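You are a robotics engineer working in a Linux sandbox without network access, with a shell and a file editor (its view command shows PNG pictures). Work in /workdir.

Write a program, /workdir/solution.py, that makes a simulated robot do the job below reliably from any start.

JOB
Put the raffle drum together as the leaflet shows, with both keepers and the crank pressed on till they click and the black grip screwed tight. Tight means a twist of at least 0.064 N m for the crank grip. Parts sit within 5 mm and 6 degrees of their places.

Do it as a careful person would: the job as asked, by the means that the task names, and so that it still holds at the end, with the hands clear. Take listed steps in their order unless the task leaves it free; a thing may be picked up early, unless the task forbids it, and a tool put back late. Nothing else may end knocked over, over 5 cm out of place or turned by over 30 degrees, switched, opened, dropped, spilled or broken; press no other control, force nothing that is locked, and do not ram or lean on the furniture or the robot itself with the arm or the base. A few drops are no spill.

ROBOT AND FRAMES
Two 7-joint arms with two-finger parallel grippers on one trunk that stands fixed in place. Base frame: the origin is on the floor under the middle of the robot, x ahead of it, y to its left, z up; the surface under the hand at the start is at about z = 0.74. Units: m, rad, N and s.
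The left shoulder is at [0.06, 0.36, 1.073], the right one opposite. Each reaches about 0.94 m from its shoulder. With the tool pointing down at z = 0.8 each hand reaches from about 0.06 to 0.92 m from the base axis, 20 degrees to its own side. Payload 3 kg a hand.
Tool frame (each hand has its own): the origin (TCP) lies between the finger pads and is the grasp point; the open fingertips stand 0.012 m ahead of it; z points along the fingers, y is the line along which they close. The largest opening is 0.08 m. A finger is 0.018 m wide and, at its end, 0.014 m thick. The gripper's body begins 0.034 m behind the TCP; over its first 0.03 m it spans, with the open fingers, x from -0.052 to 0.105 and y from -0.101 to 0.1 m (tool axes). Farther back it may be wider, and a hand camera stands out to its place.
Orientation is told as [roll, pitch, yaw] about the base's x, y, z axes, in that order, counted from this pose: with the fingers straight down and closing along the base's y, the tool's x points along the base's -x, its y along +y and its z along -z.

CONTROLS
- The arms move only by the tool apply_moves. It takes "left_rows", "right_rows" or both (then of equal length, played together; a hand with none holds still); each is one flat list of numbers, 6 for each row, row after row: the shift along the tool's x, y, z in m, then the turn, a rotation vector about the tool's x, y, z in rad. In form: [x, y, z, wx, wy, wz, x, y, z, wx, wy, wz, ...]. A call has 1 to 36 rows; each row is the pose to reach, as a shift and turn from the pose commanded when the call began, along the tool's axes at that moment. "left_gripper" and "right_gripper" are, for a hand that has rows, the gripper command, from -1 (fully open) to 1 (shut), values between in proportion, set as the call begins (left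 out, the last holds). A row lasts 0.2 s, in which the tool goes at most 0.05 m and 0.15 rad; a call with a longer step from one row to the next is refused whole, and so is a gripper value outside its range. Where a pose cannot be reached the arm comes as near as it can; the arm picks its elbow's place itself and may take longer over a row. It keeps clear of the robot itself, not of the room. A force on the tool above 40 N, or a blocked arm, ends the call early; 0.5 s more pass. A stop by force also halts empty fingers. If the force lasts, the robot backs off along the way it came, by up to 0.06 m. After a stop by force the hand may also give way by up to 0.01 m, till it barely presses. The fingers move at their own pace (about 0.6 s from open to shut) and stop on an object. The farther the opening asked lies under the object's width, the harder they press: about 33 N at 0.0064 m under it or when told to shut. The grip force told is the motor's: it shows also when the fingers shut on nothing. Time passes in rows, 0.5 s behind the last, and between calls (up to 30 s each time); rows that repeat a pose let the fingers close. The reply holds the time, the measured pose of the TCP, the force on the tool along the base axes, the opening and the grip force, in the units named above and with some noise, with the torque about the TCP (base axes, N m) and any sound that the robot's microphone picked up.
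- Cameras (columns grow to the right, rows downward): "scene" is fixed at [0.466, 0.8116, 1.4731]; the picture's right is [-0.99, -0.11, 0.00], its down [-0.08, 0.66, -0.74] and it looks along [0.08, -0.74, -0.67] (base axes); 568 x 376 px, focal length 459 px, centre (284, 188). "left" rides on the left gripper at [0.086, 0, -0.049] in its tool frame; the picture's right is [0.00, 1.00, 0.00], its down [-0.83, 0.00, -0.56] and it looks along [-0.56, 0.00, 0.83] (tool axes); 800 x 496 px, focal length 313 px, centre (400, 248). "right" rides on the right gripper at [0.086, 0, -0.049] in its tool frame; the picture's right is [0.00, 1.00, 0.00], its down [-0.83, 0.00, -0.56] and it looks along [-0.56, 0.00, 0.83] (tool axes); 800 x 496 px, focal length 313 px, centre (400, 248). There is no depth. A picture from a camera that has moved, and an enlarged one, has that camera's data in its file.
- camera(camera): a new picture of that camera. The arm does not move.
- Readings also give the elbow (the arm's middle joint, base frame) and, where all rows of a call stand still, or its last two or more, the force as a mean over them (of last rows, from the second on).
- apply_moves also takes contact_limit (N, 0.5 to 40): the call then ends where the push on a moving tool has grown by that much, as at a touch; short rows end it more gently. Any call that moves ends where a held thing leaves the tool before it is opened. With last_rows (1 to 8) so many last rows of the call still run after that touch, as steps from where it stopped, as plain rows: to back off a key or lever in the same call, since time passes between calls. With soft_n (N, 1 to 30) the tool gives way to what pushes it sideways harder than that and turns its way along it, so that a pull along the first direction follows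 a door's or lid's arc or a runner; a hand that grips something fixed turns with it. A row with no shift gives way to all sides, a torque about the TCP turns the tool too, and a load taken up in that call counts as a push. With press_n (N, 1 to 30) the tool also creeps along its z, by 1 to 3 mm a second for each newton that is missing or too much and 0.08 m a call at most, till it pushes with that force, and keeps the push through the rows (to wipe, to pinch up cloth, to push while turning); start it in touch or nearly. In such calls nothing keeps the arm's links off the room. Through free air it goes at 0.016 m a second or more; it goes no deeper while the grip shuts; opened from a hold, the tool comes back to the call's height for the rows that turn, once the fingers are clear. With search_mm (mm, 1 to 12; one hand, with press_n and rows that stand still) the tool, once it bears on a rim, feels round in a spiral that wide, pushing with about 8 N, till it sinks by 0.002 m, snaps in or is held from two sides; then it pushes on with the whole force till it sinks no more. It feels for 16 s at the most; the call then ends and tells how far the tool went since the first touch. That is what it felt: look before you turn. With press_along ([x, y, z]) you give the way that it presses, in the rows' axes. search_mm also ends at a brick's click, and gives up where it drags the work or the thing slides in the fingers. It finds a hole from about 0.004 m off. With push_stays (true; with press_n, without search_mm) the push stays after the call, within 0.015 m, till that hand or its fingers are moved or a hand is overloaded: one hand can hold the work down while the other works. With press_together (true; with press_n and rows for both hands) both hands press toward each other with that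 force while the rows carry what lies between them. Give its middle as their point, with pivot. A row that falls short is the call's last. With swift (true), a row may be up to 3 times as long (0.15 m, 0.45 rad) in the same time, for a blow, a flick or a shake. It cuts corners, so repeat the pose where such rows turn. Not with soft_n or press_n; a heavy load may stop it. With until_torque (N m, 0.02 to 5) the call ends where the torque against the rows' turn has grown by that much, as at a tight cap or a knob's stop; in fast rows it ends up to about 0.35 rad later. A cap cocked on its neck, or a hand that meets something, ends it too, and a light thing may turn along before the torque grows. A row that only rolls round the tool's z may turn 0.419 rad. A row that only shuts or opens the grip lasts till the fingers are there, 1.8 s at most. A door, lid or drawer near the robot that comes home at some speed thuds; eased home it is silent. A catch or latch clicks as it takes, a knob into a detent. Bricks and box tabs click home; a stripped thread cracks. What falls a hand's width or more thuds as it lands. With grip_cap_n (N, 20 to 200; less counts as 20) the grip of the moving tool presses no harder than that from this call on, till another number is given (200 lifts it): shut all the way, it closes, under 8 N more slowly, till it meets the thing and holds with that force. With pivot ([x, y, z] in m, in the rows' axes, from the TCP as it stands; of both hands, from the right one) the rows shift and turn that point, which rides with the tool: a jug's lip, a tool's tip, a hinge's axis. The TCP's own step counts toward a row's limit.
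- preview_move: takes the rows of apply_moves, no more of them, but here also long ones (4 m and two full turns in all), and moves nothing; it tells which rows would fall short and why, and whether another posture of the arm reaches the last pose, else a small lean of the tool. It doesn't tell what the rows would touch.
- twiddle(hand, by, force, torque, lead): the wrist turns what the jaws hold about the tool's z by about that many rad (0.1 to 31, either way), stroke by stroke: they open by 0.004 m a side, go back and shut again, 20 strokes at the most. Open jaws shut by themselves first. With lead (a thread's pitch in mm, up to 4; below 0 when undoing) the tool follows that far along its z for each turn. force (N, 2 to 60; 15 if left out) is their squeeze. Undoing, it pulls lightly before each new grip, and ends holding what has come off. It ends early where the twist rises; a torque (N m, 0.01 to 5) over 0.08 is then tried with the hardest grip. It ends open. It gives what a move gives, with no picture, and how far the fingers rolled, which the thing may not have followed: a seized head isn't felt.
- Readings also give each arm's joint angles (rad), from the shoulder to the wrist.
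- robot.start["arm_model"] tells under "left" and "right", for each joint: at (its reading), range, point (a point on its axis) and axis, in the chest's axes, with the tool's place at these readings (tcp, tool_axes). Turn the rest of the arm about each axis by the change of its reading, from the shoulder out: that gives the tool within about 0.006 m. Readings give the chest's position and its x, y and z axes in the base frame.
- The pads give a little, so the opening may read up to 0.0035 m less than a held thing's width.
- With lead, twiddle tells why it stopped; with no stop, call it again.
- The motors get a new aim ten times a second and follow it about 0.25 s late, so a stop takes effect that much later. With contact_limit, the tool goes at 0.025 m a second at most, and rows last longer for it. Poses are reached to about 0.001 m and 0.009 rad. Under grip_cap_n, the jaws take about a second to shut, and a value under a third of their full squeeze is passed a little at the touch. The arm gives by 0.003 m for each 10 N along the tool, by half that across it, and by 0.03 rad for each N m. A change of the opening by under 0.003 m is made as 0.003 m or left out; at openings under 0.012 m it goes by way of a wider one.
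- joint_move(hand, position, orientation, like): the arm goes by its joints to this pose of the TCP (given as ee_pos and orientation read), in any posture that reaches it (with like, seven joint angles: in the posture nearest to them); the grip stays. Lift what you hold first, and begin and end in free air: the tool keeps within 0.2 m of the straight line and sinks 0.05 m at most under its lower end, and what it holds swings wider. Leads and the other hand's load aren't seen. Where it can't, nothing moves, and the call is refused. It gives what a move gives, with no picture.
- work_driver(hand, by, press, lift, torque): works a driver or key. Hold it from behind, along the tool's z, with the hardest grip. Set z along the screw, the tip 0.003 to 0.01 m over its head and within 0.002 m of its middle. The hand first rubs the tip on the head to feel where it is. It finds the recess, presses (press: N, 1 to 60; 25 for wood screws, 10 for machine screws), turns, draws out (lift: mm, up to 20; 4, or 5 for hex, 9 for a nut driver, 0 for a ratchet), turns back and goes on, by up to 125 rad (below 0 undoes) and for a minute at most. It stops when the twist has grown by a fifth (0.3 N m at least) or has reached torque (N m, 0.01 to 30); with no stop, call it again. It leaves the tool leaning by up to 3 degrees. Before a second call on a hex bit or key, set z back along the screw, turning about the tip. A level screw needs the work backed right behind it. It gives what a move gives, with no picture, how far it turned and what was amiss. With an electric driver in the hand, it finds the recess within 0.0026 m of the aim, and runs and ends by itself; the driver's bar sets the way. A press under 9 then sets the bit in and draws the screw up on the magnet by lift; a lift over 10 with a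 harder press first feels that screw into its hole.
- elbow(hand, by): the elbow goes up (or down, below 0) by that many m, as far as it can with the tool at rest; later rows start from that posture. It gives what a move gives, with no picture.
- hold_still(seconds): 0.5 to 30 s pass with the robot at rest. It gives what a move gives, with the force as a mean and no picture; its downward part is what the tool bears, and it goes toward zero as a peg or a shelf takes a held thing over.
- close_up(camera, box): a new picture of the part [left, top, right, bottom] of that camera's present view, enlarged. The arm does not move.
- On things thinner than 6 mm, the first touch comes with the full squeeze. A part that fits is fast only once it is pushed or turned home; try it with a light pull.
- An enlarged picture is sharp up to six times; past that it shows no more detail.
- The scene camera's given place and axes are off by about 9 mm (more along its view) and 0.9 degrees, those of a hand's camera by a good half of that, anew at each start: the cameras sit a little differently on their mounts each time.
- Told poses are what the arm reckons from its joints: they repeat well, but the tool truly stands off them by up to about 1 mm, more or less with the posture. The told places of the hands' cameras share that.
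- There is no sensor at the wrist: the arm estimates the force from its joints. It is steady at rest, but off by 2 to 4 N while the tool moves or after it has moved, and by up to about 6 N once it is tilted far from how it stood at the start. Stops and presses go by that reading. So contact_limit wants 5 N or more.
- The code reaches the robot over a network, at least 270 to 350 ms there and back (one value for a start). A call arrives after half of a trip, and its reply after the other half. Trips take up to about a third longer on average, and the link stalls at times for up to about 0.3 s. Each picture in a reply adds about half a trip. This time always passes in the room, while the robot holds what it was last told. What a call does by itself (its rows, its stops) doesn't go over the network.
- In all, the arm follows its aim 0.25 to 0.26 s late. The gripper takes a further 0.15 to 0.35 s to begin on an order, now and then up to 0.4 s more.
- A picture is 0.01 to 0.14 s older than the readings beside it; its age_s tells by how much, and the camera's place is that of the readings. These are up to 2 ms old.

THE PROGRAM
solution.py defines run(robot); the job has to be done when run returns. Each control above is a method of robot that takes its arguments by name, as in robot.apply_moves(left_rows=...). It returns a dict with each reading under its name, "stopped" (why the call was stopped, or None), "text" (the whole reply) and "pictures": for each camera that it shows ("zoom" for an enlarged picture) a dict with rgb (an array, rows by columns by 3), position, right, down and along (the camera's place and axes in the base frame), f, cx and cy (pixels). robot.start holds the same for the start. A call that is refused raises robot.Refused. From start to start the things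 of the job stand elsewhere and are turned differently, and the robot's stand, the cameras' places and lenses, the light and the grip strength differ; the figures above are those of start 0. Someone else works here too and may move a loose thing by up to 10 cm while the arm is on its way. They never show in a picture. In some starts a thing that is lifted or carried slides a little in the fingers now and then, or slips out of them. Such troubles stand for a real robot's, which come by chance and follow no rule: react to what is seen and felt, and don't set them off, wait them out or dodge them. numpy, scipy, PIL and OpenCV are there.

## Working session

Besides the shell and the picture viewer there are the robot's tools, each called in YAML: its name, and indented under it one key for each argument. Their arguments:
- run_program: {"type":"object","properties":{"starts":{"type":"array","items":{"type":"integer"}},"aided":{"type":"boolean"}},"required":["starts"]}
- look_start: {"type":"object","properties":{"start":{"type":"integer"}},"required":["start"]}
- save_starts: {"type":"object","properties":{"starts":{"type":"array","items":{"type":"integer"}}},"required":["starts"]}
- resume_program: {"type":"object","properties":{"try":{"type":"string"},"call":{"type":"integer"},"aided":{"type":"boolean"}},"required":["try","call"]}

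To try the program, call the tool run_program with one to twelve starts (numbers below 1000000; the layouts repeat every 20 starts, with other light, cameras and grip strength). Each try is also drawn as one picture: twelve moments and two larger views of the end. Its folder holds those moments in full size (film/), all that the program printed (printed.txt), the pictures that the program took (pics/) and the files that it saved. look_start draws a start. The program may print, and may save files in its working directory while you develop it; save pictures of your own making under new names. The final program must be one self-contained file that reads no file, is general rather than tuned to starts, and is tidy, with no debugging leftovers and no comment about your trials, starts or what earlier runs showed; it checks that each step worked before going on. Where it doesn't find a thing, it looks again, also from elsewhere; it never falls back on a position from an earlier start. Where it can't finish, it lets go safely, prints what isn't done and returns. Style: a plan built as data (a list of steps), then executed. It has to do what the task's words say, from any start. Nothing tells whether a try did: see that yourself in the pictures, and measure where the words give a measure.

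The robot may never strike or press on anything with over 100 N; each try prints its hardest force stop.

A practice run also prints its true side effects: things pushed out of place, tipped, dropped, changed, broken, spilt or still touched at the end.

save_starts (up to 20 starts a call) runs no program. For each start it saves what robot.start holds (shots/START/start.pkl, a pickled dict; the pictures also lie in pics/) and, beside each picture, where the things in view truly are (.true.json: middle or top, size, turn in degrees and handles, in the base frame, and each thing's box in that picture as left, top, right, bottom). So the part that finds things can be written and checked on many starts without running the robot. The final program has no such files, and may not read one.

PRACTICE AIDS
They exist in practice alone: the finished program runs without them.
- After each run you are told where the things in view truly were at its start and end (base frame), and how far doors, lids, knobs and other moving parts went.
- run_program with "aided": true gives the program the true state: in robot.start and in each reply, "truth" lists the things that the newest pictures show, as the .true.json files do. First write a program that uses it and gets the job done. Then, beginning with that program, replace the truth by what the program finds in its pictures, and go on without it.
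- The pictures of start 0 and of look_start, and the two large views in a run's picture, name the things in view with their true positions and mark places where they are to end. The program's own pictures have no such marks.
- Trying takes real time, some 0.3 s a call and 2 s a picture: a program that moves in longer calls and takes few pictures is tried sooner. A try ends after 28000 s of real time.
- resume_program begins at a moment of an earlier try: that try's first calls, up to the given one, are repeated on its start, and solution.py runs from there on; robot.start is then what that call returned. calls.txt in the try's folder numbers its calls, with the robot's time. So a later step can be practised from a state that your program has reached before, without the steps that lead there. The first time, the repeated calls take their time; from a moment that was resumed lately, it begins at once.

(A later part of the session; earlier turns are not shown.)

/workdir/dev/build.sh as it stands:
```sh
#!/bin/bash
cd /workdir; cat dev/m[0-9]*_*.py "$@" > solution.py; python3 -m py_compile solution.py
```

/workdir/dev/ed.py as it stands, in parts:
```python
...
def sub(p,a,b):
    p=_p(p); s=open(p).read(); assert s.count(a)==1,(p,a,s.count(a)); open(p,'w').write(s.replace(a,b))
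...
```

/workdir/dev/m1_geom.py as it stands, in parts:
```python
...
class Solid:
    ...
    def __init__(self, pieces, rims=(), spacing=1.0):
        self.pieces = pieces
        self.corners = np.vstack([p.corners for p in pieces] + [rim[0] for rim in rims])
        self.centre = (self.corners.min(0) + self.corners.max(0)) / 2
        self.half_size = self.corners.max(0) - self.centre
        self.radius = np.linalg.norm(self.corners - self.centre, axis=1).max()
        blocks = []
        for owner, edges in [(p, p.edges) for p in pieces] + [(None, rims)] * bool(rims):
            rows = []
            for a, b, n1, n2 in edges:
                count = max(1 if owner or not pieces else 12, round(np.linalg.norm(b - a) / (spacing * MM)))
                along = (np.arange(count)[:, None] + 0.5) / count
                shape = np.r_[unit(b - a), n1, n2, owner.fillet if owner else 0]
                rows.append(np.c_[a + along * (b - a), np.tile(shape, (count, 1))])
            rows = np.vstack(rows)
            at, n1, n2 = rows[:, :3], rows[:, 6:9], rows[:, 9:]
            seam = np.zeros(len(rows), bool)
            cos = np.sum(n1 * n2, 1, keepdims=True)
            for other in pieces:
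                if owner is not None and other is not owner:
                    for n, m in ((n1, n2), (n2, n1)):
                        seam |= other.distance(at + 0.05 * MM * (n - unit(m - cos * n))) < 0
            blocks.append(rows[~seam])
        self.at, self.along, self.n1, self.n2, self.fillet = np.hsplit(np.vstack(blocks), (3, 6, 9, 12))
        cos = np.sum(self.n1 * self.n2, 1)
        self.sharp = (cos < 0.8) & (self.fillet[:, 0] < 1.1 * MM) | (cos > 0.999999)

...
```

```bash
cd /workdir && cat dev/m8_job.py dev/m9_main.py dev/z_dev.py; cat /tmp/a.py; cat dev/ed.py
```

```text
# ---------------------------------------------------------------- doing the job

KIT = [LEAFLETS, BASES, DRUMS, POSTS, POSTS, SIGNS, RESTS, CRANKS, GRIPS, KEEPERS, KEEPERS]
# Rounds of lookouts for the left hand (x, y, z, pitch and yaw in degrees); the right hand mirrors them.
LOOKOUTS = [[(0.36, 0.22, 1.15, 0, 0), (0.6, 0.22, 1.14, 25, 0)],
            [(0.45, 0.05, 1.1, 25, 0), (0.74, 0.28, 1.14, 10, -80)]]
HANGING, RAISED = 0.0, np.pi
TOUCH = 7
FIRM_PUSH = 33
TIGHT = 0.15


def outline(thing):
    return apply(thing.T, thing.kind.solid.corners)


def assembly(base):
    """The big parts as they will stand on a base with that pose."""
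    return [(joint.part.solid, base @ seat) for joint in (MORTISE, SLOT, FORKS) for seat in joint.seats]


class Job:
    """The skills. Each raises a Setback where a check fails, and does nothing where its work is done already."""

    def __init__(self, robot):
        readings = dict(robot.start)
        self.bench = Bench([Arm(robot, name, readings) for name in ("left", "right")], KIT)
        self.planner = Planner(self.bench)
        self.grip_is_tight = False

    # ---- getting about

    def let_go(self, arm):
        """Backs out the way the hand came in, keeping hold only of a part that it carries."""
        if arm.grasp and not arm.load:
            grasp, arm.grasp = arm.grasp, None
            arm.jaws(grasp.opening)
        if arm.way_out is not None:
            (entry, way), arm.way_out = arm.way_out, None
            arm.follow([pose(way * max((entry - arm.aim[:3, 3]) @ way, 0)) @ arm.aim], 12 * MM)

    def travel(self, arm, q):
        self.let_go(arm)
        if np.abs(q - arm.q).max() > 0.02:
            for posture in self.planner.way(arm, q):
                arm.swing(posture)

    def park(self, *arms):
        for arm in arms or self.bench.arms:
            self.let_go(arm)
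        for arm in arms or self.bench.arms:
            if np.abs(arm.parked - arm.q).max() > 0.2:
                self.travel(arm, arm.parked)

    # ---- looking

    def look_round(self, lookouts, points=None):
        views = []
        self.park()
        for arm in self.bench.arms:
            for x, y, z, pitch, yaw in lookouts * (arm.load is None):
                T = pose((x, y * arm.side, z), Z * yaw * DEG * arm.side) @ spin(Y, pitch * DEG) @ DOWN
                self.travel(arm, arm.kin.easiest(T))
                if arm.fix is not None or arm.calibrate():
                    views.append(look(self.bench, arm, points, zoom=6))
            self.park(arm)
        return views

    def survey(self):
        bench, views = self.bench, []
        for lookouts in LOOKOUTS:
            views += self.look_round(lookouts)
            if any(arm.fix is None for arm in bench.arms):
                continue
            for part in take_stock(bench, views):
                around = np.vstack([outline(part) + shift for shift in np.vstack([np.eye(3), -np.eye(3)]) * 0.025])
                part.place = examine(part.kind, part.T, [view.onto(part) for view in self.look_round(lookouts, around)])
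            if bench.placed() == bench.things:
                break
        for kind in (LEAFLETS, BASES):
            if bench.the(kind).place is None:
                raise Setback(f"can't find the {kind.name}")
        if not bench.top:
            for view in views:
                view.scene |= {thing: thing.body for thing in bench.placed()}
            bench.top = TableTop(views, [thing.body for thing in bench.placed() if thing.kind is not LEAFLETS])

    def must_see(self, thing, views):
        if not locate(thing, views):
            raise Setback(f"the {thing.kind.name} isn't where it was")

    # ---- handling parts

    def take(self, thing, move):
        """Closes in on a thing by sight and grips it."""
        bench, arm, grasp = self.bench, move.arm, move.grasp
        self.let_go(arm)
        arm.jaws(grasp.opening)
        self.travel(arm, move.back)
        twin, views = pose() if thing.kind is DRUMS else inv(thing.T) @ move.T, []
        for near in (False, True):
            views.append(look(bench, arm, outline(thing)))
            self.must_see(thing, views)
            if thing.kind is DRUMS and not thing.parent and not near:
                before, thing.T = thing.T, marked_way(thing.T, [views[0].onto(thing)])
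                if before[:, 0] @ thing.T[:, 0] < 0:
                    raise Setback("the drum lies the other way round")
            tool = (upright(thing.T) if thing.kind is DRUMS else thing.T @ twin) @ grasp.G
            if not near:
                arm.follow([tool @ BACK])
                arm.way_out = arm.aim[:3, 3], -tool[:3, 2]
            if arm.follow([tool], 5 * MM, TOUCH + 2):
                raise Setback(f"the fingers met something on the way to the {thing.kind.name}")
        arm.grasp = grasp
        arm.jaws(0)
        if abs(arm.width - grasp.width) > 4 * MM:
            raise Setback(f"the fingers didn't close squarely on the {thing.kind.name}")
        return pose((inv(arm.T) @ tool)[:3, 3] * (1, 0, 1)) @ inv(tool) @ thing.T @ twin

    def pick(self, part, move):
        self.park(self.bench.other(move.arm))
        part.place = self.take(part, move)
        part.parent, move.arm.load = move.arm, part
        move.arm.way_out = move.arm.aim[:3, 3] + part.kind.lift * Z, Z
        self.let_go(move.arm)

    def hand_over(self, part, move):
        giver, taker = move.detail.arm, move.arm
        self.park(taker)
        self.travel(giver, move.detail.at)
        locate_load(giver, look(self.bench, giver, outline(part)))
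        giver.follow([move.detail.T @ inv(part.place)])
        part.T = move.T
        part.place = self.take(part, move)
        part.parent, taker.load, giver.load, taker.way_out = taker, part, None, None
        giver.way_out = (giver.aim @ BACK)[:3, 3], -giver.aim[:3, 2]
        self.park(giver)

    def put(self, part, move):
        arm = move.arm
        self.park(self.bench.other(arm))
        self.travel(arm, move.lifted)
        locate_load(arm, look(self.bench, arm, outline(part)))
        tool = move.T @ inv(part.place)
        arm.follow([pose(part.kind.lift * Z) @ tool])
        arm.way_out = arm.aim[:3, 3], Z
        if arm.follow([pose(5 * MM * Z) @ tool], 5 * MM, TOUCH):
            raise Setback(f"something lies where the {part.kind.name} was to be put")
        arm.follow([pose(-0.5 * MM * Z) @ tool], 1 * MM, TOUCH)
        part.parent, part.place = None, move.T
        self.release(arm)

    def release(self, arm):
        arm.load, arm.way_out = None, ((arm.aim @ BACK)[:3, 3], -arm.aim[:3, 2])
        self.let_go(arm)

    def seat(self, part, move):
        """Lines a part up with its seat by sight, slides it on and fastens it."""
        bench, arm, (joint, host, seat) = self.bench, move.arm, move.detail
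        twin, depth = inv(host.T @ seat) @ move.T, joint.depth * MM
        self.park(bench.other(arm))
        self.travel(arm, move.lifted)
        if joint.steadied:
            self.steady(bench.other(arm))

        def tool_at(height, offset=(0, 0)):
            return host.T @ seat @ pose((*offset, height)) @ twin @ inv(part.place)

        def watch():
            view = look(bench, arm, np.vstack([outline(part), apply(host.T @ seat, part.kind.solid.corners)]))
            locate_load(arm, view)
            return view

        views = []
        for height in (depth + 8 * MM, depth + 3 * MM):
            views.append(watch())
            self.must_see(host, views)
            arm.way_out = arm.way_out or (arm.aim[:3, 3], move.T[:3, 2])
            arm.follow([tool_at(self.height(part, host, seat))])
            if arm.follow([tool_at(height)], 5 * MM, TOUCH):
                raise Setback(f"the {part.kind.name} met something on the way to its place")
        for offset in FEELING:
            arm.follow([tool_at(depth + 3 * MM, offset)])
            arm.follow([tool_at(-2 * MM, offset)], 1.5 * MM, TOUCH - 1)
            if self.height(part, host, seat) < joint.short * MM:
                break
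            arm.follow([tool_at(depth + 3 * MM, offset)])
        else:
            raise Setback(f"the {part.kind.name} doesn't go in")
        if joint.fastening == "click":
            self.press_home(arm, -move.T[:3, 2])
        if joint.fastening == "thread":
            arm.follow(rolling(arm.aim @ pose(2 * MM * Z), FIRST_TURN))
        part.parent, part.place, part.joint, part.seat = host, seat, joint, seat
        self.release(arm)
        self.check_seated(part, [look(bench, arm, outline(part))])

    def height(self, part, host, seat):
        return (inv(host.T @ seat) @ part.T)[2, 3]

    def press_home(self, arm, way):
        for _ in range(20):
            arm.follow([pose(1.5 * MM * way) @ arm.aim])
            if "snap" in arm.readings["text"] or arm.resistance(way) > FIRM_PUSH:
                break
        clicked = "snap" in arm.readings["text"]
        arm.follow([pose(way * ((arm.T - arm.aim)[:3, 3] @ way)) @ arm.aim], 3 * MM)
        if not clicked:
            raise Setback("no click was heard")

    def check_seated(self, part, views):
        if locate(part, views):
            off = twist(inv(part.seat) @ part.place)
            off[3] *= part.joint is not FORKS
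            if np.linalg.norm(off[:3]) < 4 * MM and np.linalg.norm(off[3:]) < 6 * DEG:
                return
        raise Setback(f"the {part.kind.name} doesn't sit in its place")

    def bring(self, part, joint=None, zone=(), slides=5):
        """Takes a part to a seat of the joint, or else to a free spot outside the zone."""
        try:
            for move in needed(self.planner.route(part, joint, zone), f"move the {part.kind.name}"):
                getattr(self, move.action)(part, move)
        except Slide:
            if not slides:
                raise
            self.bring(part, joint, zone, slides - 1)

    def steady(self, arm):
        if arm.grasp not in HUB_HOLDS:
            drum = self.bench.the(DRUMS)
            self.take(drum, needed(self.planner.hold(arm, self.planner.obstacles()), "hold the drum"))

    # ---- making room

    def put_aside(self, parts, zone=()):
        for part in parts:
            if self.planner.route(part, keep_out=zone):
                self.bring(part, zone=zone)

    def clear_site(self):
        if not self.bench.mounted():
            zone = assembly(self.bench.the(BASES).T)
            self.put_aside([part for part in self.planner.in_the_way(zone) if part.kind is not POSTS], zone)

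    def make_room(self, joint):
        """Leads the base by a post to where both hands can get at the joint."""
        bench, planner = self.bench, self.planner
        self.put_aside([arm.load for arm in bench.arms if arm.load])
        movable = [part for part in bench.lying() if part.kind is not SIGNS]
        while True:
            path = needed(planner.base_path(joint, movable), f"get at the place of the {joint.part.name}")
            zone = [(BASE, T) for T in path[1:]] + assembly(path[-1])
            in_the_way = [part for part in planner.in_the_way(zone) if part in movable]
            stuck = [part for part in in_the_way if not planner.route(part, keep_out=zone)]
            if not stuck:
                break
            movable = [part for part in movable if part not in stuck]
        self.put_aside(in_the_way, zone)
        move = needed(planner.drag(path), "move the base")
        arm, base, (post, path) = move.arm, bench.the(BASES), move.detail
        self.park(bench.other(arm))
        self.take(post, move)
        hold = inv(base.T) @ pose(0.5 * MM * Z) @ arm.aim
        try:
            if arm.follow([T @ hold for T in path], 5 * MM, 20):
                raise Setback("the base met something")
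        finally:
            moved = arm.T @ inv(hold)
            base.T = pose((*moved[:2, 3], base.T[2, 3]), Z * heading(moved[:, 0]))
            self.release(arm)
        views = [look(bench, arm)]
        base.T = sight(base, views, 15 * MM).T
        self.must_see(base, views)

    # ---- the steps of the plan

    def mount(self, joint):
        bench = self.bench
        while bench.free_seats(joint):
            if not bench.spare(joint.part):
                raise Setback(f"can't find the {joint.part.name}")
            for _ in range(4):
                if self.planner.ready(joint):
                    break
                self.make_room(joint)
            if joint is STUD:
                self.turn_crank(RAISED, 12 * DEG)
            self.bring(needed(self.planner.part_for(joint), f"bring the {joint.part.name} to its place"), joint)

    def turn_crank(self, goal, tolerance=3 * DEG):
        bench, planner = self.bench, self.planner
        drum, crank = bench.the(DRUMS), bench.the(CRANKS)

        def angle_to_go():
            return wrap(goal - np.arctan2(*(inv(drum.parent.T) @ crank.T)[1:3, 1] * (-1, 1)))

        if abs(angle_to_go()) < tolerance:
            return
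        self.put_aside([arm.load for arm in bench.arms if arm.load])
        fixed = planner.obstacles(crank, *bench.mounted(GRIPS), *bench.lying())
        move = needed(cheapest(planner.turning(arm, crank.T, angle_to_go(), fixed) for arm in bench.arms),
                      "turn the crank")
        sweep = [body for T in rolling(crank.T @ move.grasp.G, -move.detail)
                 for back in (pose(), BACK) for body in gripper(T @ back, move.grasp.opening)]
        self.put_aside([part for part in bench.lying() if Obstacles().with_bodies(sweep).gap_to([part.body]) < 0.01],
                       sweep)
        self.take(crank, move)
        self.park(bench.other(move.arm))
        angle = move.detail + wrap(angle_to_go() - move.detail)
        move.arm.follow(rolling(move.arm.aim, -angle))
        drum.place = drum.place @ spin(X, angle)

    def tighten(self):
        if self.grip_is_tight:
            return
        bench, planner = self.bench, self.planner
        self.turn_crank(RAISED, 30 * DEG)
        grip = bench.the(GRIPS)
        move = needed(cheapest(planner.seating(arm, GRIPS.grasps[0], STUD, grip.T, planner.obstacles(grip))
                               for arm in bench.arms), "get at the grip")
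        arm = move.arm
        self.steady(bench.other(arm))
        self.take(grip, move)
        for by in (25, 2):
            reply = arm.call(arm.robot.twiddle, hand=arm.name, by=by, force=20, torque=TIGHT, lead=1)
            arm.aim = arm.T
            if "twist" not in (reply["stopped"] or ""):
                raise Setback("the grip doesn't come tight")
        self.grip_is_tight = True

    def inspect(self):
        """Looks the whole drum over, with the hands clear of it."""
        bench, views = self.bench, []
        self.park()
        for arm in bench.arms:
            self.travel(arm, self.planner.lookout(arm, bench.the(DRUMS).T[:3, 3]))
            views.append(look(bench, arm, np.vstack([outline(part) for part in bench.mounted()])))
            self.park(arm)
        for part in bench.mounted():
            self.check_seated(part, views)


def needed(plan, purpose):
    if not plan:
        raise Setback(f"found no way to {purpose}")
    return plan


FEELING = [(0, 0)] + [(r * MM * np.cos(a), r * MM * np.sin(a)) for r in (1.8, 3.2) for a in np.arange(6) * 60 * DEG]


# ---------------------------------------------------------------- the plan

@dataclass(eq=False)
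class Step:
    text: str
    skill: object
    arguments: tuple = ()


PLAN = [
    Step("find the parts", Job.survey),
    Step("move parts that would be shut in away from the base", Job.clear_site),
    Step("stand both posts in the base", Job.mount, (MORTISE,)),
    Step("set the sign in its slot", Job.mount, (SLOT,)),
    Step("lay the drum in the forks", Job.mount, (FORKS,)),
    Step("press both keepers on till they click", Job.mount, (FORK_TOP,)),
    Step("press the crank on till it clicks", Job.mount, (SQUARE,)),
    Step("start the grip on the crank's stud", Job.mount, (STUD,)),
    Step("screw the grip tight", Job.tighten),
    Step("let the crank hang down", Job.turn_crank, (HANGING,)),
    Step("check the drum with the hands clear", Job.inspect),
]
TRIES = 3


def run(robot):
    """Works through the plan. After a setback it looks round afresh and goes on with what isn't done."""
    job, setbacks, reached = Job(robot), [], 0
    while all(setbacks.count(step) < TRIES for step in PLAN):
        try:
            for number, step in enumerate(PLAN):
                reached = max(reached, number)
                step.skill(job, *step.arguments)
            print("The raffle drum is put together.")
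            return
        except (Setback, robot.Refused) as setback:
            print(f"Setback while trying to {step.text}: {setback}.")
            setbacks.append(step)
    for arm in job.bench.arms:
        try:
            job.let_go(arm)
            job.put_aside([arm.load] if arm.load else [])
            job.park(arm)
        except (Setback, robot.Refused) as setback:
            print(f"Setback while clearing the {arm.name} hand: {setback}.")
    print("Not done: " + "; ".join(step.text for step in PLAN[reached:]) + ".")


# ======== dev logging ========
import pickle, time, traceback, sys, builtins
np.set_printoptions(precision=2, suppress=True, linewidth=200)
_f = open('log.txt', 'a'); _depth = [0]; _J = []; _views = []; _rec = []
def log(*a):
    c = _J[0].bench.arms[0].readings['clock'] if _J else 0
    builtins.print('%6.1f' % c, ' ' * _depth[0], *a, file=_f, flush=True)
def print(*a): log('PRINT', *a); builtins.print(*a)
def _d(A, B): return '[%s | %s]' % tuple(' '.join('%.1f' % x for x in v) for v in np.split(twist(inv(A) @ B) / np.repeat([MM, DEG], 3), 2))
def _n(x):
    if isinstance(x, Thing): return x.kind.name
    if isinstance(x, Arm): return x.name
    if isinstance(x, Joint): return x.part.name
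    if isinstance(x, Move): return '%s g%s c%.1f at%s' % (x.arm.name, [k.grasps.index(x.grasp) for k in KIT if x.grasp in k.grasps][:1], x.cost, x.T[:3, 3].round(3).tolist())
    if isinstance(x, list): return '[%d]' % len(x) if len(x) > 3 or not all(isinstance(y, Thing) for y in x) else str([_n(y) for y in x])
    return str(x)[:60]
def _trace(cls, name):
    f = getattr(cls, name)
    def g(self, *a, **k):
        log(name.upper(), *map(_n, a)); _depth[0] += 1
        try: return f(self, *a, **k)
        finally: _depth[0] -= 1
    setattr(cls, name, g)
    for s in PLAN:
        if s.skill is f: s.skill = g
for _x in 'survey bring take pick hand_over put seat press_home steady make_room mount turn_crank tighten inspect'.split(): _trace(Job, _x)
_init = Job.__init__
def _i(self, robot): _init(self, robot); _J[:] = [self]
Job.__init__ = _i
_call = Arm.call
def _c(self, control, **k):
    def ctl(**k):
        try: r = control(**k)
        except self.robot.Refused as e: log('refused', e); raise
        self.readings.update(r)
        extra = [l for l in r['text'].split('\n') if not l.startswith(('left_', 'right_', 'chest', 'clock', 'stopped')) and 'joints allow' not in l and 'stops so far' not in l]
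        tag = 'swing' if 'like' in k else 'twiddle' if 'by' in k else 'jaws' if self.name + '_gripper' in k else 'touch' if 'contact_limit' in k else 'line'
        far = gap(self.aim, self.T)[0] > 0.002 or 'like' in k and np.abs(self.q - k['like']).max() > 0.15
        if tag != 'swing' or extra or r['stopped'] or far:
            log('.', self.name[0], tag, _d(self.aim, self.T), 'F', self.reading('ft_force').tolist(), 'w%.1f' % (self.width * 1000), (r['stopped'] or '')[:70], extra or '', 'POSTURE %s %s' % (self.q, np.array(k['like'])) if 'like' in k and far else '')
        return r
    return _call(self, ctl, **k)
Arm.call = _c
_cal = Arm.calibrate
def _k(self):
    r = _cal(self); log('cal', self.name, r and _d(np.eye(4), self.fix)); return r
Arm.calibrate = _k
_SOL = {id(v): k for k, v in list(globals().items()) if isinstance(v, Solid)}
def _state():
    b = _J[0].bench
    ix = lambda p: None if p is None else p.name if isinstance(p, Arm) else b.things.index(p)
    return [(t.place, ix(t.parent), t.joint and t.joint.part.name, t.seat) for t in b.things]
_look = look; _pic = Arm.picture; _last = []
def _p(self, *a, **k): _last[:] = [_pic(self, *a, **k)]; return _last[0]
Arm.picture = _p
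def look(bench, arm, points=None, **k):
    v = _look(bench, arm, points, **k); v.id = len(_views); p = {k: x for k, x in _last[0].items() if k != 'rgb'}
    _views.append(dict(pic=p, sum=int(np.asarray(_last[0]['rgb'], np.int64).sum()), fix=v.fix, arm=arm.name, state=_state(), tools=[a.T for a in bench.arms],
                       scene=[(bench.things.index(k) if isinstance(k, Thing) else None, _SOL[id(s)], T) for k, (s, T) in v.scene.items()]))
    return v
_sight = sight
def sight(thing, views, *a):
    f = _sight(thing, views, *a); _rec.append(('sight', _J[0].bench.things.index(thing), [v.id for v in views], _state(), f.T, f.score))
    log('sight', thing.kind.name, [v.id for v in views], '%.2f/%.2f' % (f.score, f.share), _d(thing.T, f.T), 'seat' + _d(thing.parent.T @ thing.seat, f.T) if thing.joint else ''); return f
_fit = fit; _best = [0]
def fit(*a, **k):
    f = _fit(*a, **k); _best.append(f.score); return f
_ll = locate_load
def locate_load(arm, view):
    p = arm.load; before = p.place; _best[:] = []; st = _state()
    try: r = _ll(arm, view)
    finally: log('load', p.kind.name, view.id, '%.2f %.2f' % (_best[0], max(_best)), _d(np.eye(4), p.place @ inv(before)), 'vs grasp', _d(np.eye(4), p.place @ arm.grasp.G), 'SLID' * (len(_best) > 1))
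    _rec.append(('load', _J[0].bench.things.index(p), [view.id], st, p.place, max(_best)))
    return r
_search = search
def search(kind, *a, **k):
    f = _search(kind, *a, **k); log('search', kind.name, f[0] is not None and f[0][:3, 3].round(3).tolist(), f[1]); return f
_examine = examine
def examine(kind, T, views):
    f = _examine(kind, T, views); log('examine', kind.name, [v.id for v in views], f is not None and (f[:3, 3].round(3).tolist(), f[2, :3].round(2).tolist()))
    if f is not None: _rec.append(('examine', KIT.index(kind), [v.id for v in views], _state(), f, 1))
    return f
_h = Job.height
def _hh(self, *a): r = _h(self, *a); log('height %.1f' % (r * 1000)); return r
Job.height = _hh
_run = run
def run(robot):
    t0 = time.time()
    try: _run(robot)
    except Exception: log(traceback.format_exc()); builtins.print(traceback.format_exc()[-700:])
    finally:
        pickle.dump((_views, _rec, _J[0].bench.top and _J[0].bench.top.__dict__, _state(), {k: v for k, v in _J[0].bench.arms[0].readings.items() if k != 'pictures'}), open('rec.pkl', 'wb'))
        log('END real %.0f cpu %.0f views %d' % (time.time() - t0, time.process_time(), len(_views)))
exec(open('/workdir/dev/t_bundle.py').read())
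np.set_printoptions(precision=1,suppress=True,linewidth=170,sign=' ')
RR=recs('024_*')
def rep(obs,Ts,S):
    D=np.array([np.r_[(apply(T,S.centre)-apply(o[1],S.centre))/MM,twist(inv(o[1])@T)[3:]/DEG,10*fit(S,T,o[0],(.1,)*6,reach=.5*MM).score] for o,T in zip(obs,Ts)]); print(len(D),D.mean(0),D.std(0),D[:,-1])
if sys.argv[1]=='a':
    obs=pairs(RR,CRANKS)+pairs(RR,CRANKS,True)
    mk=lambda R,H,w,L,t,sr,sh,sy,q,z0,r: Solid([lathe([(0, R), (H, R)], 2), box((-w, w), (-L, -7), (z0, t),r),
               lathe([(t, sr), (sh-.8, sr), (sh, sr-.8)], 2, centre=(0, -sy))], opening((-q, q), (-q, q), H), spacing=0.8)
    p,Ts=bundle(mk,(10,18,6.4,63.9,9.1,2.85,19.9,55,3.3,0,1.8),obs,'R H w L t sr sh sy q z0 r',(5,5,5,1,1,5),6); rep(obs,Ts,mk(*p))
    sheet([draw(o[0][1],[(mk(*p),T)]) for o,T in list(zip(obs,Ts))[3::3]][:3],'/tmp/c.png',3,0.65)
else:
    obs=pairs(RR,DRUMS)+pairs(RR,DRUMS,True)
    mk=lambda R,L,R2,h,r,a,e,s,E: Solid([prism(HEXAGON * R, 0, (-L, -56)), prism(HEXAGON * R, 0, (56, L)), prism(HEXAGON * R2, 0, (-56, 56)),
              lathe([(-h, r), (-L, r)], 0), lathe([(L, r), (h, r)], 0), lathe([(-e, a), (-h, a)], 0), lathe([(h, a), (103, a)], 0), box((103,E),(-s,s),(-s,s))], spacing=1.5)
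    p,Ts=bundle(mk,(63.1,60,61.5,85,11,4,103,2.8,120),obs,'R L R2 h r a e s E',(5,5,2,.5,.5,2),5); rep(obs,Ts,mk(*p))
    sheet([draw(o[0][k],[(mk(*p),T)]) for k,(o,T) in zip((0,1,0),list(zip(obs,Ts))[1::2])],'/tmp/d.png',3,0.65)
import glob
def _p(p): return p if '/' in p else glob.glob('/workdir/dev/'+p.replace('.py','')+'*.py')[0]
def sub(p,a,b):
    p=_p(p); s=open(p).read(); assert s.count(a)==1,(p,a,s.count(a)); open(p,'w').write(s.replace(a,b))
def cut(p,a,b,new):
    p=_p(p); s=open(p).read(); assert s.count(a)==1,(p,a,s.count(a)); i=s.index(a); j=s.index(b,i+1) if b else len(s); open(p,'w').write(s[:i]+new+s[j:])
```

```bash
cd /workdir && export OMP_NUM_THREADS=1 OPENBLAS_NUM_THREADS=1 && python3 - <<'E'
exec(open('dev/ed.py').read())
sub('m1','rows[:, 6:9], rows[:, 9:]','rows[:, 6:9], rows[:, 9:12]')
E
dev/build.sh; cat dev/t_bundle.py dev/rec.py dev/sm.py dev/tools.py; (time timeout 500 python3 /tmp/a.py a > /tmp/a.out 2>&1) & (timeout 500 python3 /tmp/a.py b > /tmp/b.out 2>&1); wait; cat /tmp/a.out /tmp/b.out
```

```text
exec(open('/workdir/dev/rec.py').read().split("if __name__")[0])
cv2.setNumThreads(1)
def recs(pat): return [Rec(d.split('/')[-1]) for d in sorted(glob.glob('/workdir/runs/'+pat)) if os.path.exists(d+'/rec.pkl')]
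def pairs(RR,kind,mounted=False):
    out=[]
    for R in RR:
        for k,i,vs,st,T,sc in R.rec:
            if k=='sight' and KIT[i] is kind and len(vs)==2 and R.views[vs[0]]['arm']==R.views[vs[1]]['arm'] and bool(st[i][2])==mounted and sc>0.45 and np.linalg.norm(R.views[vs[1]]['pic']['position']-apply(T,kind.solid.centre))<0.25:
                th=R.at(vs[1]); out.append(([R.view(v,th).onto(th[i]) for v in vs],T,R.d[-10:]+str(vs)))
    return out
def bundle(make,p,obs,names,slack=(5,5,5,2,2,5),iters=5,prior=0.5):
    p=np.array(p,float); p0=p.copy(); Ts=[o[1] for o in obs]
    for it in range(iters):
        S=make(*p); SS=[make(*(p+0.002*np.eye(len(p))[k])) for k in range(len(p))]
        H=np.eye(len(p))/prior**2*50; g=H@(p-p0); rms=[]
        for n,(V,_,tag) in enumerate(obs):
            Ts[n]=T=fit(S,Ts[n],V,slack,pose(apply(Ts[n],S.centre)),1.2*MM,0.35*MM).T
            rows=[];r=[];w=[]
            for v in V:
                sc=v.f/np.linalg.norm(apply(T,S.centre)-v.camera[:3,3])*MM
                m=Matches(v,S,T,int(0.6*sc+3)); 
                if not len(m.at): continue
                e,wt,J=m.misses(T); eye=apply(inv(T),v.camera[:3,3]); Jp=[]
                from scipy.spatial import cKDTree
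                for S2 in SS:
                    a2=S2.seen_edges(eye)[0]; d,j=cKDTree(a2).query(m.at); D=(a2[j]-m.at)*(d<1e-5)[:,None]/0.002
                    Jp.append(np.sum(D*J[:,:3],1))
                rows.append(np.c_[J*np.repeat([MM,DEG],3),np.array(Jp).T]/sc); r.append(e/sc); w.append(wt*trust(e/sc,max(0.5,2.5/sc))*min(1,sc/5)**2)
            J=np.vstack(rows);r=np.concatenate(r);w=np.concatenate(w)/0.15**2
            A=J.T@(J*w[:,None]); b=J.T@(r*w); A[:6,:6]+=np.diag(1/np.array(slack,float)**2)
            K=A[6:,:6]@np.linalg.inv(A[:6,:6]); H+=A[6:,6:]-K@A[:6,6:]; g+=b[6:]-K@b[:6]; rms.append(np.sqrt(np.sum(w*r*r)/w.sum()))
        p-=np.linalg.solve(H,g); print(dict(zip(names.split(),p.round(2).tolist())),'rms %.3f'%np.mean(rms),flush=True)
    return p,Ts
# offline access to a dev run: R=Rec('023_start0'); R.view(i); R.bench(state)
exec(open('/workdir/dev/tools.py').read())
import json
class Tool:
    def __init__(s,T): s.T=T
class Rec:
    def __init__(s,d):
        s.d=glob.glob(f'/workdir/runs/{d}')[0]; s.views,s.rec,s.top,s.end,s.readings=load(s.d+'/rec.pkl'); s.files=None; s.cache={}
    def file(s,i):
        if s.files is None: s.files=[(f[:-5]+'.png',json.load(open(f))) for f in sorted(glob.glob(s.d+'/pics/*.json'))]
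        v=s.views[i]
        for f,j in s.files:
            if np.abs(np.array(j['position'])-v['pic']['position']).max()<3e-4 and abs(j['f']-v['pic']['f'])<1 and int(cv2.imread(f).astype(np.int64).sum())==v['sum']: return f
    def things(s,state,tools):
        T=[Thing(k) for k in KIT]; J={j.part.name:j for j in (MORTISE,SLOT,FORKS,FORK_TOP,SQUARE,STUD)}
        for t,(p,par,j,seat) in zip(T,state):
            t.place,t.joint,t.seat=p,j and J[j],seat
            t.parent=None if par is None else Tool(tools[par=='right']) if isinstance(par,str) else T[par]
        return T
    def at(s,i): return s.things(s.views[i]['state'],s.views[i]['tools'])
    def view(s,i,things=None):
        m=s.views[i]; things=things or s.at(i)
        if i not in s.cache: s.cache[i]=View(dict(m['pic'],rgb=cv2.imread(s.file(i))[...,::-1]),m['fix'])
        v=copy.copy(s.cache[i]); v.id=i
        v.scene={(n if k is None else things[k]):(globals()[name],T) for n,(k,name,T) in enumerate(m['scene'])}
        return v
    def show(s,ids,out='/workdir/pics/a.png',cols=2,scale=0.8,over=True):
        ims=[]
        for i in ids:
            T=s.at(i); v=s.view(i,T); im=np.ascontiguousarray(v.rgb.clip(0,255).astype(np.uint8)[...,::-1])
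            for kind,k,vs,st,P,sc in s.rec*over:
                if vs[-1]==i or (len(vs)>2 and i in vs):
                    u=v.onto(T[k]); P=v.tool@P if kind=='load' else P; m=Matches(u,KIT[k].solid,P,4,most=200)
                    if len(m.at):
                        for p,e in zip(v.project(apply(P,m.at)),m.misses(P)[0]): cv2.circle(im,tuple((p*16).round().astype(int)),16,(0,255,0) if abs(e)<1.5 else (255,0,255),-1,cv2.LINE_AA,4)
            im=np.ascontiguousarray(im[::-1,::-1]); cv2.putText(im,str(i),(5,25),0,0.8,(255,255,0),2); ims.append(im)
        if out: sheet(ims,out,cols,scale)
        return ims
if __name__=='__main__' and sys.argv[0].endswith('rec.py'):
    ids=list(map(int,sys.argv[2:])); Rec(sys.argv[1]).show(ids,cols=2 if len(ids)<5 else 3,scale=0.8 if len(ids)<5 else 0.6,over=not os.environ.get('RAW'))
# one-line-per-action summary of dev logs
import sys,re,glob
for d in sys.argv[1:]:
  for f in sorted(glob.glob(f'/workdir/runs/{d}/log.txt')):
    out=[]; 
    for l in open(f):
        m=re.match(r'\s*([\d.]+)\s+(.*)',l)
        if not m: out.append('\n'+l.rstrip()); continue
        t,s=m.groups(); w=s.split()
        if w[0]=='SEAT': out.append(f' | {float(t):.0f} {w[1]}({w[2][0]})')
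        elif w[0] in('HAND_OVER','PUT','MAKE_ROOM','TIGHTEN','INSPECT'): out.append(' '+w[0].lower()+(':'+w[1] if len(w)>1 else ''))
        elif w[0]=='height': out.append(' '+w[1])
        elif w[0]=='PRINT': out.append(f'\n   !! {t} '+s.split(': ',1)[-1][:110]+'\n')
        elif w[0]=='END': out.append(f' {t} '+s)
        elif 'SLID' in s: out.append(' SLID')
        elif w[0]=='refused': out.append(' REFUSED')
        elif 'heard' in s: out.append(' <'+re.search(r"heard: ([^']*)",s).group(1)+'>')
    print('==',f.split('/')[-2],''.join(out))
import pickle,glob,sys,os
for _m in sorted(glob.glob('/workdir/dev/m[0-9]*_*.py')): exec(compile(open(_m).read(),_m,'exec'))
np.set_printoptions(precision=3,suppress=True,linewidth=170)
def load(f): return pickle.load(open(f,'rb'))
def draw(view,items,scale=1,rot=True):
    im=np.ascontiguousarray(view.rgb.clip(0,255).astype(np.uint8)[...,::-1])
    im=cv2.resize(im,None,fx=scale,fy=scale,interpolation=cv2.INTER_CUBIC)
    for solid,T in items:
        m=Matches(view,solid,T,4,most=500)
        if not len(m.at): continue
        miss=m.misses(T)[0]
        for p,e in zip(view.project(apply(T,m.at)),miss):
            c=((p+0.5)*scale-0.5)
            cv2.circle(im,tuple((c*16).round().astype(int)),14,(0,255,0) if abs(e)<1.5 else (255,0,255),-1,cv2.LINE_AA,4)
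    return im[::-1,::-1] if rot else im
def sheet(ims,out,cols=2,scale=1):
    h=max(i.shape[0] for i in ims); w=max(i.shape[1] for i in ims)
    S=np.zeros((h*((len(ims)+cols-1)//cols),w*cols,3),np.uint8)
    for k,i in enumerate(ims): S[(k//cols)*h:(k//cols)*h+i.shape[0],(k%cols)*w:(k%cols)*w+i.shape[1]]=i
    if scale!=1: S=cv2.resize(S,None,fx=scale,fy=scale,interpolation=cv2.INTER_AREA)
    cv2.imwrite(out,S)
{'R': 9.97, 'H': 18.0, 'w': 6.4, 'L': 63.78, 't': 8.99, 'sr': 2.84, 'sh': 19.92, 'sy': 54.94, 'q': 3.3, 'z0': -0.16, 'r': 1.75} rms 0.122
{'R': 9.96, 'H': 18.02, 'w': 6.41, 'L': 63.74, 't': 8.97, 'sr': 2.81, 'sh': 19.98, 'sy': 54.9, 'q': 3.3, 'z0': -0.23, 'r': 1.77} rms 0.121
{'R': 9.96, 'H': 18.02, 'w': 6.42, 'L': 63.73, 't': 8.94, 'sr': 2.8, 'sh': 20.02, 'sy': 54.89, 'q': 3.3, 'z0': -0.26, 'r': 1.76} rms 0.120
{'R': 9.95, 'H': 18.03, 'w': 6.42, 'L': 63.73, 't': 8.93, 'sr': 2.78, 'sh': 20.03, 'sy': 54.88, 'q': 3.3, 'z0': -0.28, 'r': 1.78} rms 0.121
{'R': 9.95, 'H': 18.03, 'w': 6.43, 'L': 63.72, 't': 8.92, 'sr': 2.77, 'sh': 20.04, 'sy': 54.87, 'q': 3.3, 'z0': -0.28, 'r': 1.77} rms 0.120
{'R': 9.95, 'H': 18.03, 'w': 6.44, 'L': 63.73, 't': 8.92, 'sr': 2.75, 'sh': 20.04, 'sy': 54.86, 'q': 3.3, 'z0': -0.28, 'r': 1.78} rms 0.120
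14 [ 0.5 -1.1  0.4  0.  -0.5 -0.2  8.5] [ 1.   1.2  1.1  0.6  1.6  0.3  0.6] [ 8.7  9.   8.1  7.5  8.1  8.4  7.9  9.4  9.2  8.7  7.8  8.9  7.9  8.8]
{'R': 63.04, 'L': 59.89, 'R2': 61.27, 'h': 85.22, 'r': 10.96, 'a': 4.0, 'e': 103.16, 's': 2.78, 'E': 119.96} rms 0.208
{'R': 63.01, 'L': 59.78, 'R2': 61.12, 'h': 85.3, 'r': 10.94, 'a': 4.0, 'e': 103.22, 's': 2.77, 'E': 119.93} rms 0.194
{'R': 63.01, 'L': 59.72, 'R2': 61.04, 'h': 85.35, 'r': 10.94, 'a': 4.0, 'e': 103.24, 's': 2.76, 'E': 119.94} rms 0.189
{'R': 63.01, 'L': 59.7, 'R2': 60.99, 'h': 85.38, 'r': 10.94, 'a': 4.0, 'e': 103.27, 's': 2.75, 'E': 119.94} rms 0.189
{'R': 63.01, 'L': 59.68, 'R2': 60.94, 'h': 85.36, 'r': 10.94, 'a': 4.0, 'e': 103.27, 's': 2.74, 'E': 119.94} rms 0.188
29 [-0.  -0.3  0.3 -0.   0.   0.   8.8] [ 0.6  0.8  0.7  0.2  0.3  0.3  1. ] [  9.5   7.6   8.8   8.3   8.2   8.6   9.5   9.7   7.    9.    9.1   5.1   9.    8.8   9.4  10.    8.5   8.8   8.9   8.4   8.    8.5   9.2   9.4   9.5   8.4  10.   10.
   9. ]
real	0m12.940s
user	0m10.704s
sys	0m0.184s
```

```bash
cd /workdir && ls runs/024_start0 runs/024_start0/film | head -30; grep -h "HAND_OVER\|twiddle" runs/024_*/log.txt | cut -c1-330; grep -h refused runs/025*/log.txt | cut -c1-300 | sort | uniq -c | head -5; tail -22 runs/024_start6/log.txt | cut -c1-160; cat dev/t_plan.py dev/pl.sh
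```

```text
runs/024_start0:
calls.txt
film
film.png
log.txt
pics
printed.txt
rec.pkl
solution.py

runs/024_start0/film:
00_0s.png
01_50s.png
02_73s.png
03_115s.png
04_149s.png
05_215s.png
06_271s.png
07_377s.png
08_465s.png
09_639s.png
10_795s.png
11_898s.png
  67.4    HAND_OVER post left g[0] c0.6 at[0.566, 0.0, 0.94]
  77.2     HAND_OVER post left g[0] c0.6 at[0.566, 0.0, 0.94]
 150.7    HAND_OVER post left g[0] c0.6 at[0.566, 0.0, 0.94]
 538.0    HAND_OVER grip right g[0] c0.6 at[0.566, 0.0, 0.94]
 754.0   . r twiddle [-0.6 -0.1 2.6 | -0.1 0.8 116.6] F [-0.5, -3.5, -1.0] w37.1 the twist at the wrist rose to the torque asked for ['fingers rolled: 14.224', 'strokes: 7'] 
 766.4   . r twiddle [0.0 0.0 0.0 | -0.3 0.2 5.0] F [1.0, -3.5, -1.8] w38.1 the twist at the wrist rose to the torque asked for ['fingers rolled: 0.035', 'strokes: 2'] 
  69.6    HAND_OVER post right g[0] c1.7 at[0.466, 0.0, 0.94]
 140.2    HAND_OVER post left g[0] c0.9 at[0.466, 0.0, 0.94]
 705.8    HAND_OVER grip right g[0] c2.8 at[0.466, 0.0, 0.94]
 731.8    HAND_OVER grip right g[0] c2.9 at[0.466, 0.0, 0.94]
  69.6    HAND_OVER post left g[0] c0.6 at[0.566, 0.0, 0.94]
 153.7    HAND_OVER post left g[0] c0.6 at[0.566, 0.0, 0.94]
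 475.9   HAND_OVER sign right g[15] c0.6 at[0.566, 0.0, 0.94]
 512.8   HAND_OVER sign left g[9] c0.8 at[0.566, 0.0, 0.94]
  72.5    HAND_OVER post left g[0] c1.1 at[0.46, 0.0, 0.94]
 153.5    HAND_OVER post left g[0] c1.1 at[0.46, 0.0, 0.94]
  68.0    HAND_OVER post left g[0] c0.7 at[0.618, 0.0, 0.94]
 145.9    HAND_OVER post left g[2] c1.2 at[0.618, 0.0, 0.94]
 330.6     HAND_OVER drum left g[0] c0.9 at[0.618, 0.0, 0.94]
 354.9    HAND_OVER drum left g[0] c0.9 at[0.618, 0.0, 0.94]
 361.8     HAND_OVER drum left g[0] c0.9 at[0.618, 0.0, 0.94]
 365.3      HAND_OVER drum left g[0] c0.9 at[0.618, 0.0, 0.94]
 370.5       HAND_OVER drum left g[0] c0.9 at[0.618, 0.0, 0.94]
  66.5    HAND_OVER post left g[0] c0.7 at[0.618, 0.0, 0.94]
 146.5    HAND_OVER post left g[1] c1.3 at[0.618, 0.0, 0.94]
 798.8    HAND_OVER grip right g[0] c0.6 at[0.618, 0.0, 0.94]
 965.2   . r twiddle [-1.3 0.4 2.5 | -0.1 -0.1 119.2] F [0.5, 0.5, 2.1] w37.2 the twist at the wrist rose to the torque asked for ['fingers rolled: 14.207', 'strokes: 7'] 
 978.1   . r twiddle [-0.1 -0.0 0.3 | 0.1 -0.0 5.9] F [0.1, 1.2, 2.0] w38.2 the twist at the wrist rose to the torque asked for ['fingers rolled: 0.035', 'strokes: 2'] 
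      2  365.1  refused it found no way there; nothing moved
      1  367.2  refused it found no way there; nothing moved
      1  368.8  refused it found no way there; nothing moved
1064.2  MOUNT crank
1064.2  MOUNT grip
1064.2  TIGHTEN
1064.2  TURN_CRANK 0.0
1064.2  INSPECT
1077.5  PRINT Setback while trying to check the drum with the hands clear: found no way to look at the drum.
1077.5  SURVEY
1102.7   sight leaflet [92, 93, 94, 95] 0.90/0.36 [-0.1 0.0 0.0 | -0.0 -0.0 -0.0] 
1102.7   sight base [92, 93, 94, 95] 0.97/0.57 [-0.1 0.0 0.1 | -0.0 0.0 -0.0] 
1102.7   sight sign rest [92, 93, 94, 95] 0.97/1.00 [0.2 -0.0 0.0 | -0.0 -0.0 -0.2] 
1102.7  MOUNT post
1102.7  MOUNT sign
1102.7  MOUNT drum
1102.7  MOUNT keeper
1102.7  MOUNT crank
1102.7  MOUNT grip
1102.7  TIGHTEN
1102.7  TURN_CRANK 0.0
1102.7  INSPECT
1114.9  PRINT Setback while trying to check the drum with the hands clear: found no way to look at the drum.
1114.9  PRINT Not done: check the drum with the hands clear.
1114.9  END real 1261 cpu 68 views 97
# planning-only walk through the job on surveyed layouts
exec(open('/workdir/dev/tools.py').read())
import time
cv2.setNumThreads(1)
K=[LEAFLETS,BASES,DRUMS,POSTS,POSTS,SIGNS,RESTS,CRANKS,GRIPS,KEEPERS,KEEPERS]
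class FA(Arm):
    @property
    def T(s): return s.kin.tool(s.q)
    def put(s,q,w=None):
        s.readings[s.name+'_joint angles']=q
        if w is not None: s.readings[s.name+'_width']=w
def mk(s):
    st=load(f'/workdir/shots/{s%20}/start.pkl'); arms=[FA(None,n,st) for n in ('left','right')]
    b=Bench(arms,K); Ts,top=load(f'/workdir/dev/data/w{20+s%20}.pk')
    for t,T in zip(b.things,Ts): t.place=T
    b.top=TableTop.__new__(TableTop); b.top.__dict__=top; b.top.bare=~grown(~grown(b.top.bare,4),4)
    for a in arms: a.put(a.parked)
    if s>=20:
        rng=np.random.default_rng(s)
        for t in b.things:
            if t.kind in (LEAFLETS,SIGNS,RESTS): continue
            for _ in range(60):
                c=pose(apply(t.T,t.kind.solid.centre)); a=rng.uniform(-np.pi,np.pi)*(1 if t.kind not in (POSTS,DRUMS) or s>=1000 else 0.1)
                T=pose((*rng.uniform(-0.06,0.06,2),0))@c@spin(Z,a)@inv(c)@t.T
                if b.top.space([o.body for o in b.things if o is not t])[b.top.footprint([(t.kind.solid,T)])].min()>0.018: t.place=T; break
    return b
def desc(m,kind): return '%s:%s%d(%.1f)'%(m.action[:4],m.arm.name[0].upper(),kind.grasps.index(m.grasp),m.cost)
def walk(s,ways=True):
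    b=mk(s); P=Planner(b); out=[]; base=b.the(BASES); t00=time.time()
    def go(a,q,w):
        if ways:
            try:
                a.put(a.q,w); n=len(P.way(a,q))
                if n>3: out.append('way%d'%n)
            except Setback: out.append('NOWAY')
        a.put(q,w)
    def do(t,r,joint):
        for m in r:
            a=m.arm; o=b.other(a); out.append(desc(m,t.kind))
            if m.action!='hand_over': go(o,o.parked,None)
            if m.action=='pick': go(a,m.back,m.grasp.opening); a.put(m.lifted,m.grasp.width)
            elif m.action=='hand_over':
                go(o,m.detail.at,None); go(a,m.back,m.grasp.opening); a.put(m.at,m.grasp.width); o.put(m.detail.back,m.detail.grasp.opening); o.load=o.grasp=None
            else: go(a,m.lifted,None); a.put(m.back,m.grasp.opening); a.load=a.grasp=None; t.parent=None; t.place=m.T
            if m.action in('pick','hand_over'): t.parent=a; t.place=inv(m.grasp.G); a.load=t; a.grasp=m.grasp
            if m.action=='seat': _,t.parent,t.seat=m.detail; t.place=t.seat; t.joint=joint
    blockers=P.in_the_way
    def aside(ts,zone):
        for t in ts:
            r=P.route(t,None,zone); out.append('ASIDE '+t.kind.name)
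            if not r: out.append('FAIL'); continue
            do(t,r,None)
    ghost=[(j.part.solid,base.T@S) for j in (MORTISE,SLOT,FORKS) for S in j.seats]
    aside([t for t in blockers(ghost) if t.kind is not POSTS],ghost)
    for joint in (MORTISE,MORTISE,SLOT,FORKS,FORK_TOP,FORK_TOP,SQUARE,STUD):
        t0=time.time(); out.append('|'+joint.part.name)
        for _ in range(4):
            if P.ready(joint): break
            movable=[t for t in b.lying() if t.kind is not SIGNS]
            while (path:=P.base_path(joint,movable)):
                zone=[(BASE,T) for T in path[1:]]+[(j.part.solid,path[-1]@S) for j in (MORTISE,SLOT,FORKS) for S in j.seats]
                stuck=[t for t in blockers(zone) if t in movable and not P.route(t,None,zone)]
                if not stuck: break
                movable=[t for t in movable if t not in stuck]
            if not path: out.append('FAIL NOPATH'); break
            out.append('SHIFT %s>%s n%d'%(*['(%.2f,%.2f,%.0f)'%(*T[:2,3],heading(T[:3,0])/DEG) for T in (path[0],path[-1])],len(path)-1))
            aside([t for t in blockers(zone) if t in movable],zone)
            m=P.drag(path)
            if not m: out.append('FAIL NODRAG'); break
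            out.append('drag%s%d'%(m.arm.name[0],len(m.detail[1]))); base.T=m.detail[1][-1]
            for a in b.arms: a.put(a.parked)
        if joint is STUD:
            c=b.the(CRANKS); m=cheapest(P.turning(a,c.T,np.pi,P.obstacles(c,*b.lying())) for a in b.arms)
            if not m: out.append('FAIL NOTURN'); break
            out.append('turn(%.1f)'%m.cost)
            zone=[x for T in rolling(c.T@m.grasp.G,-m.detail) for x in gripper(T,0.03)]; aside(blockers(zone),zone)
            d=b.the(DRUMS); d.place=d.place@spin(X,np.pi)
        x=P.part_for(joint); x=x and (x,P.route(x,joint)); dt=time.time()-t0
        if not x: out.append('FAIL'); break
        do(*x,joint)
        if dt>5: out.append('[%.0fs]'%dt)
    if os.environ.get('BRIEF'):
        out=[o for o in out if o[0].isupper() or o[0] in '|[' or o[:3]=='put' or float((o.split('(')+['0)'])[1][:-1])>2]
    print(s,' '.join(out),'%.0fs'%(time.time()-t00),flush=True)
    return b
if len(sys.argv)>1 and sys.argv[1].isdigit():
    for s in map(int,sys.argv[1:]): walk(s,not os.environ.get('NOWAYS'))
def plot(b,res=0.002):
    im=np.zeros((*b.top.bare.shape,3),np.uint8); im[b.top.bare]=(90,110,90); im[b.top.clutter]=(60,60,140)
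    im=cv2.resize(im,None,fx=2,fy=2,interpolation=cv2.INTER_NEAREST)
    for t in b.placed():
        for p in t.kind.solid.pieces:
            c=((apply(t.T,p.corners)[:,:2]-AREA[0])/0.002)[:,::-1].astype(np.int32)
            cv2.polylines(im,[cv2.convexHull(c)],True,(0,255,255) if t.joint else (255,255,255))
    return im[:420,120:640][::-1,::-1]
#!/bin/bash
export OMP_NUM_THREADS=1 OPENBLAS_NUM_THREADS=1 BRIEF=1; cd /workdir
echo "$@" | xargs -n 1 -P 2 timeout 200 python3 dev/t_plan.py 2>&1 | sort -n | sed 's/|post/|P/g;s/|sign/|S/;s/|drum/|D/;s/|keeper/|K/g;s/|crank/|C/;s/|grip/|G/'
```

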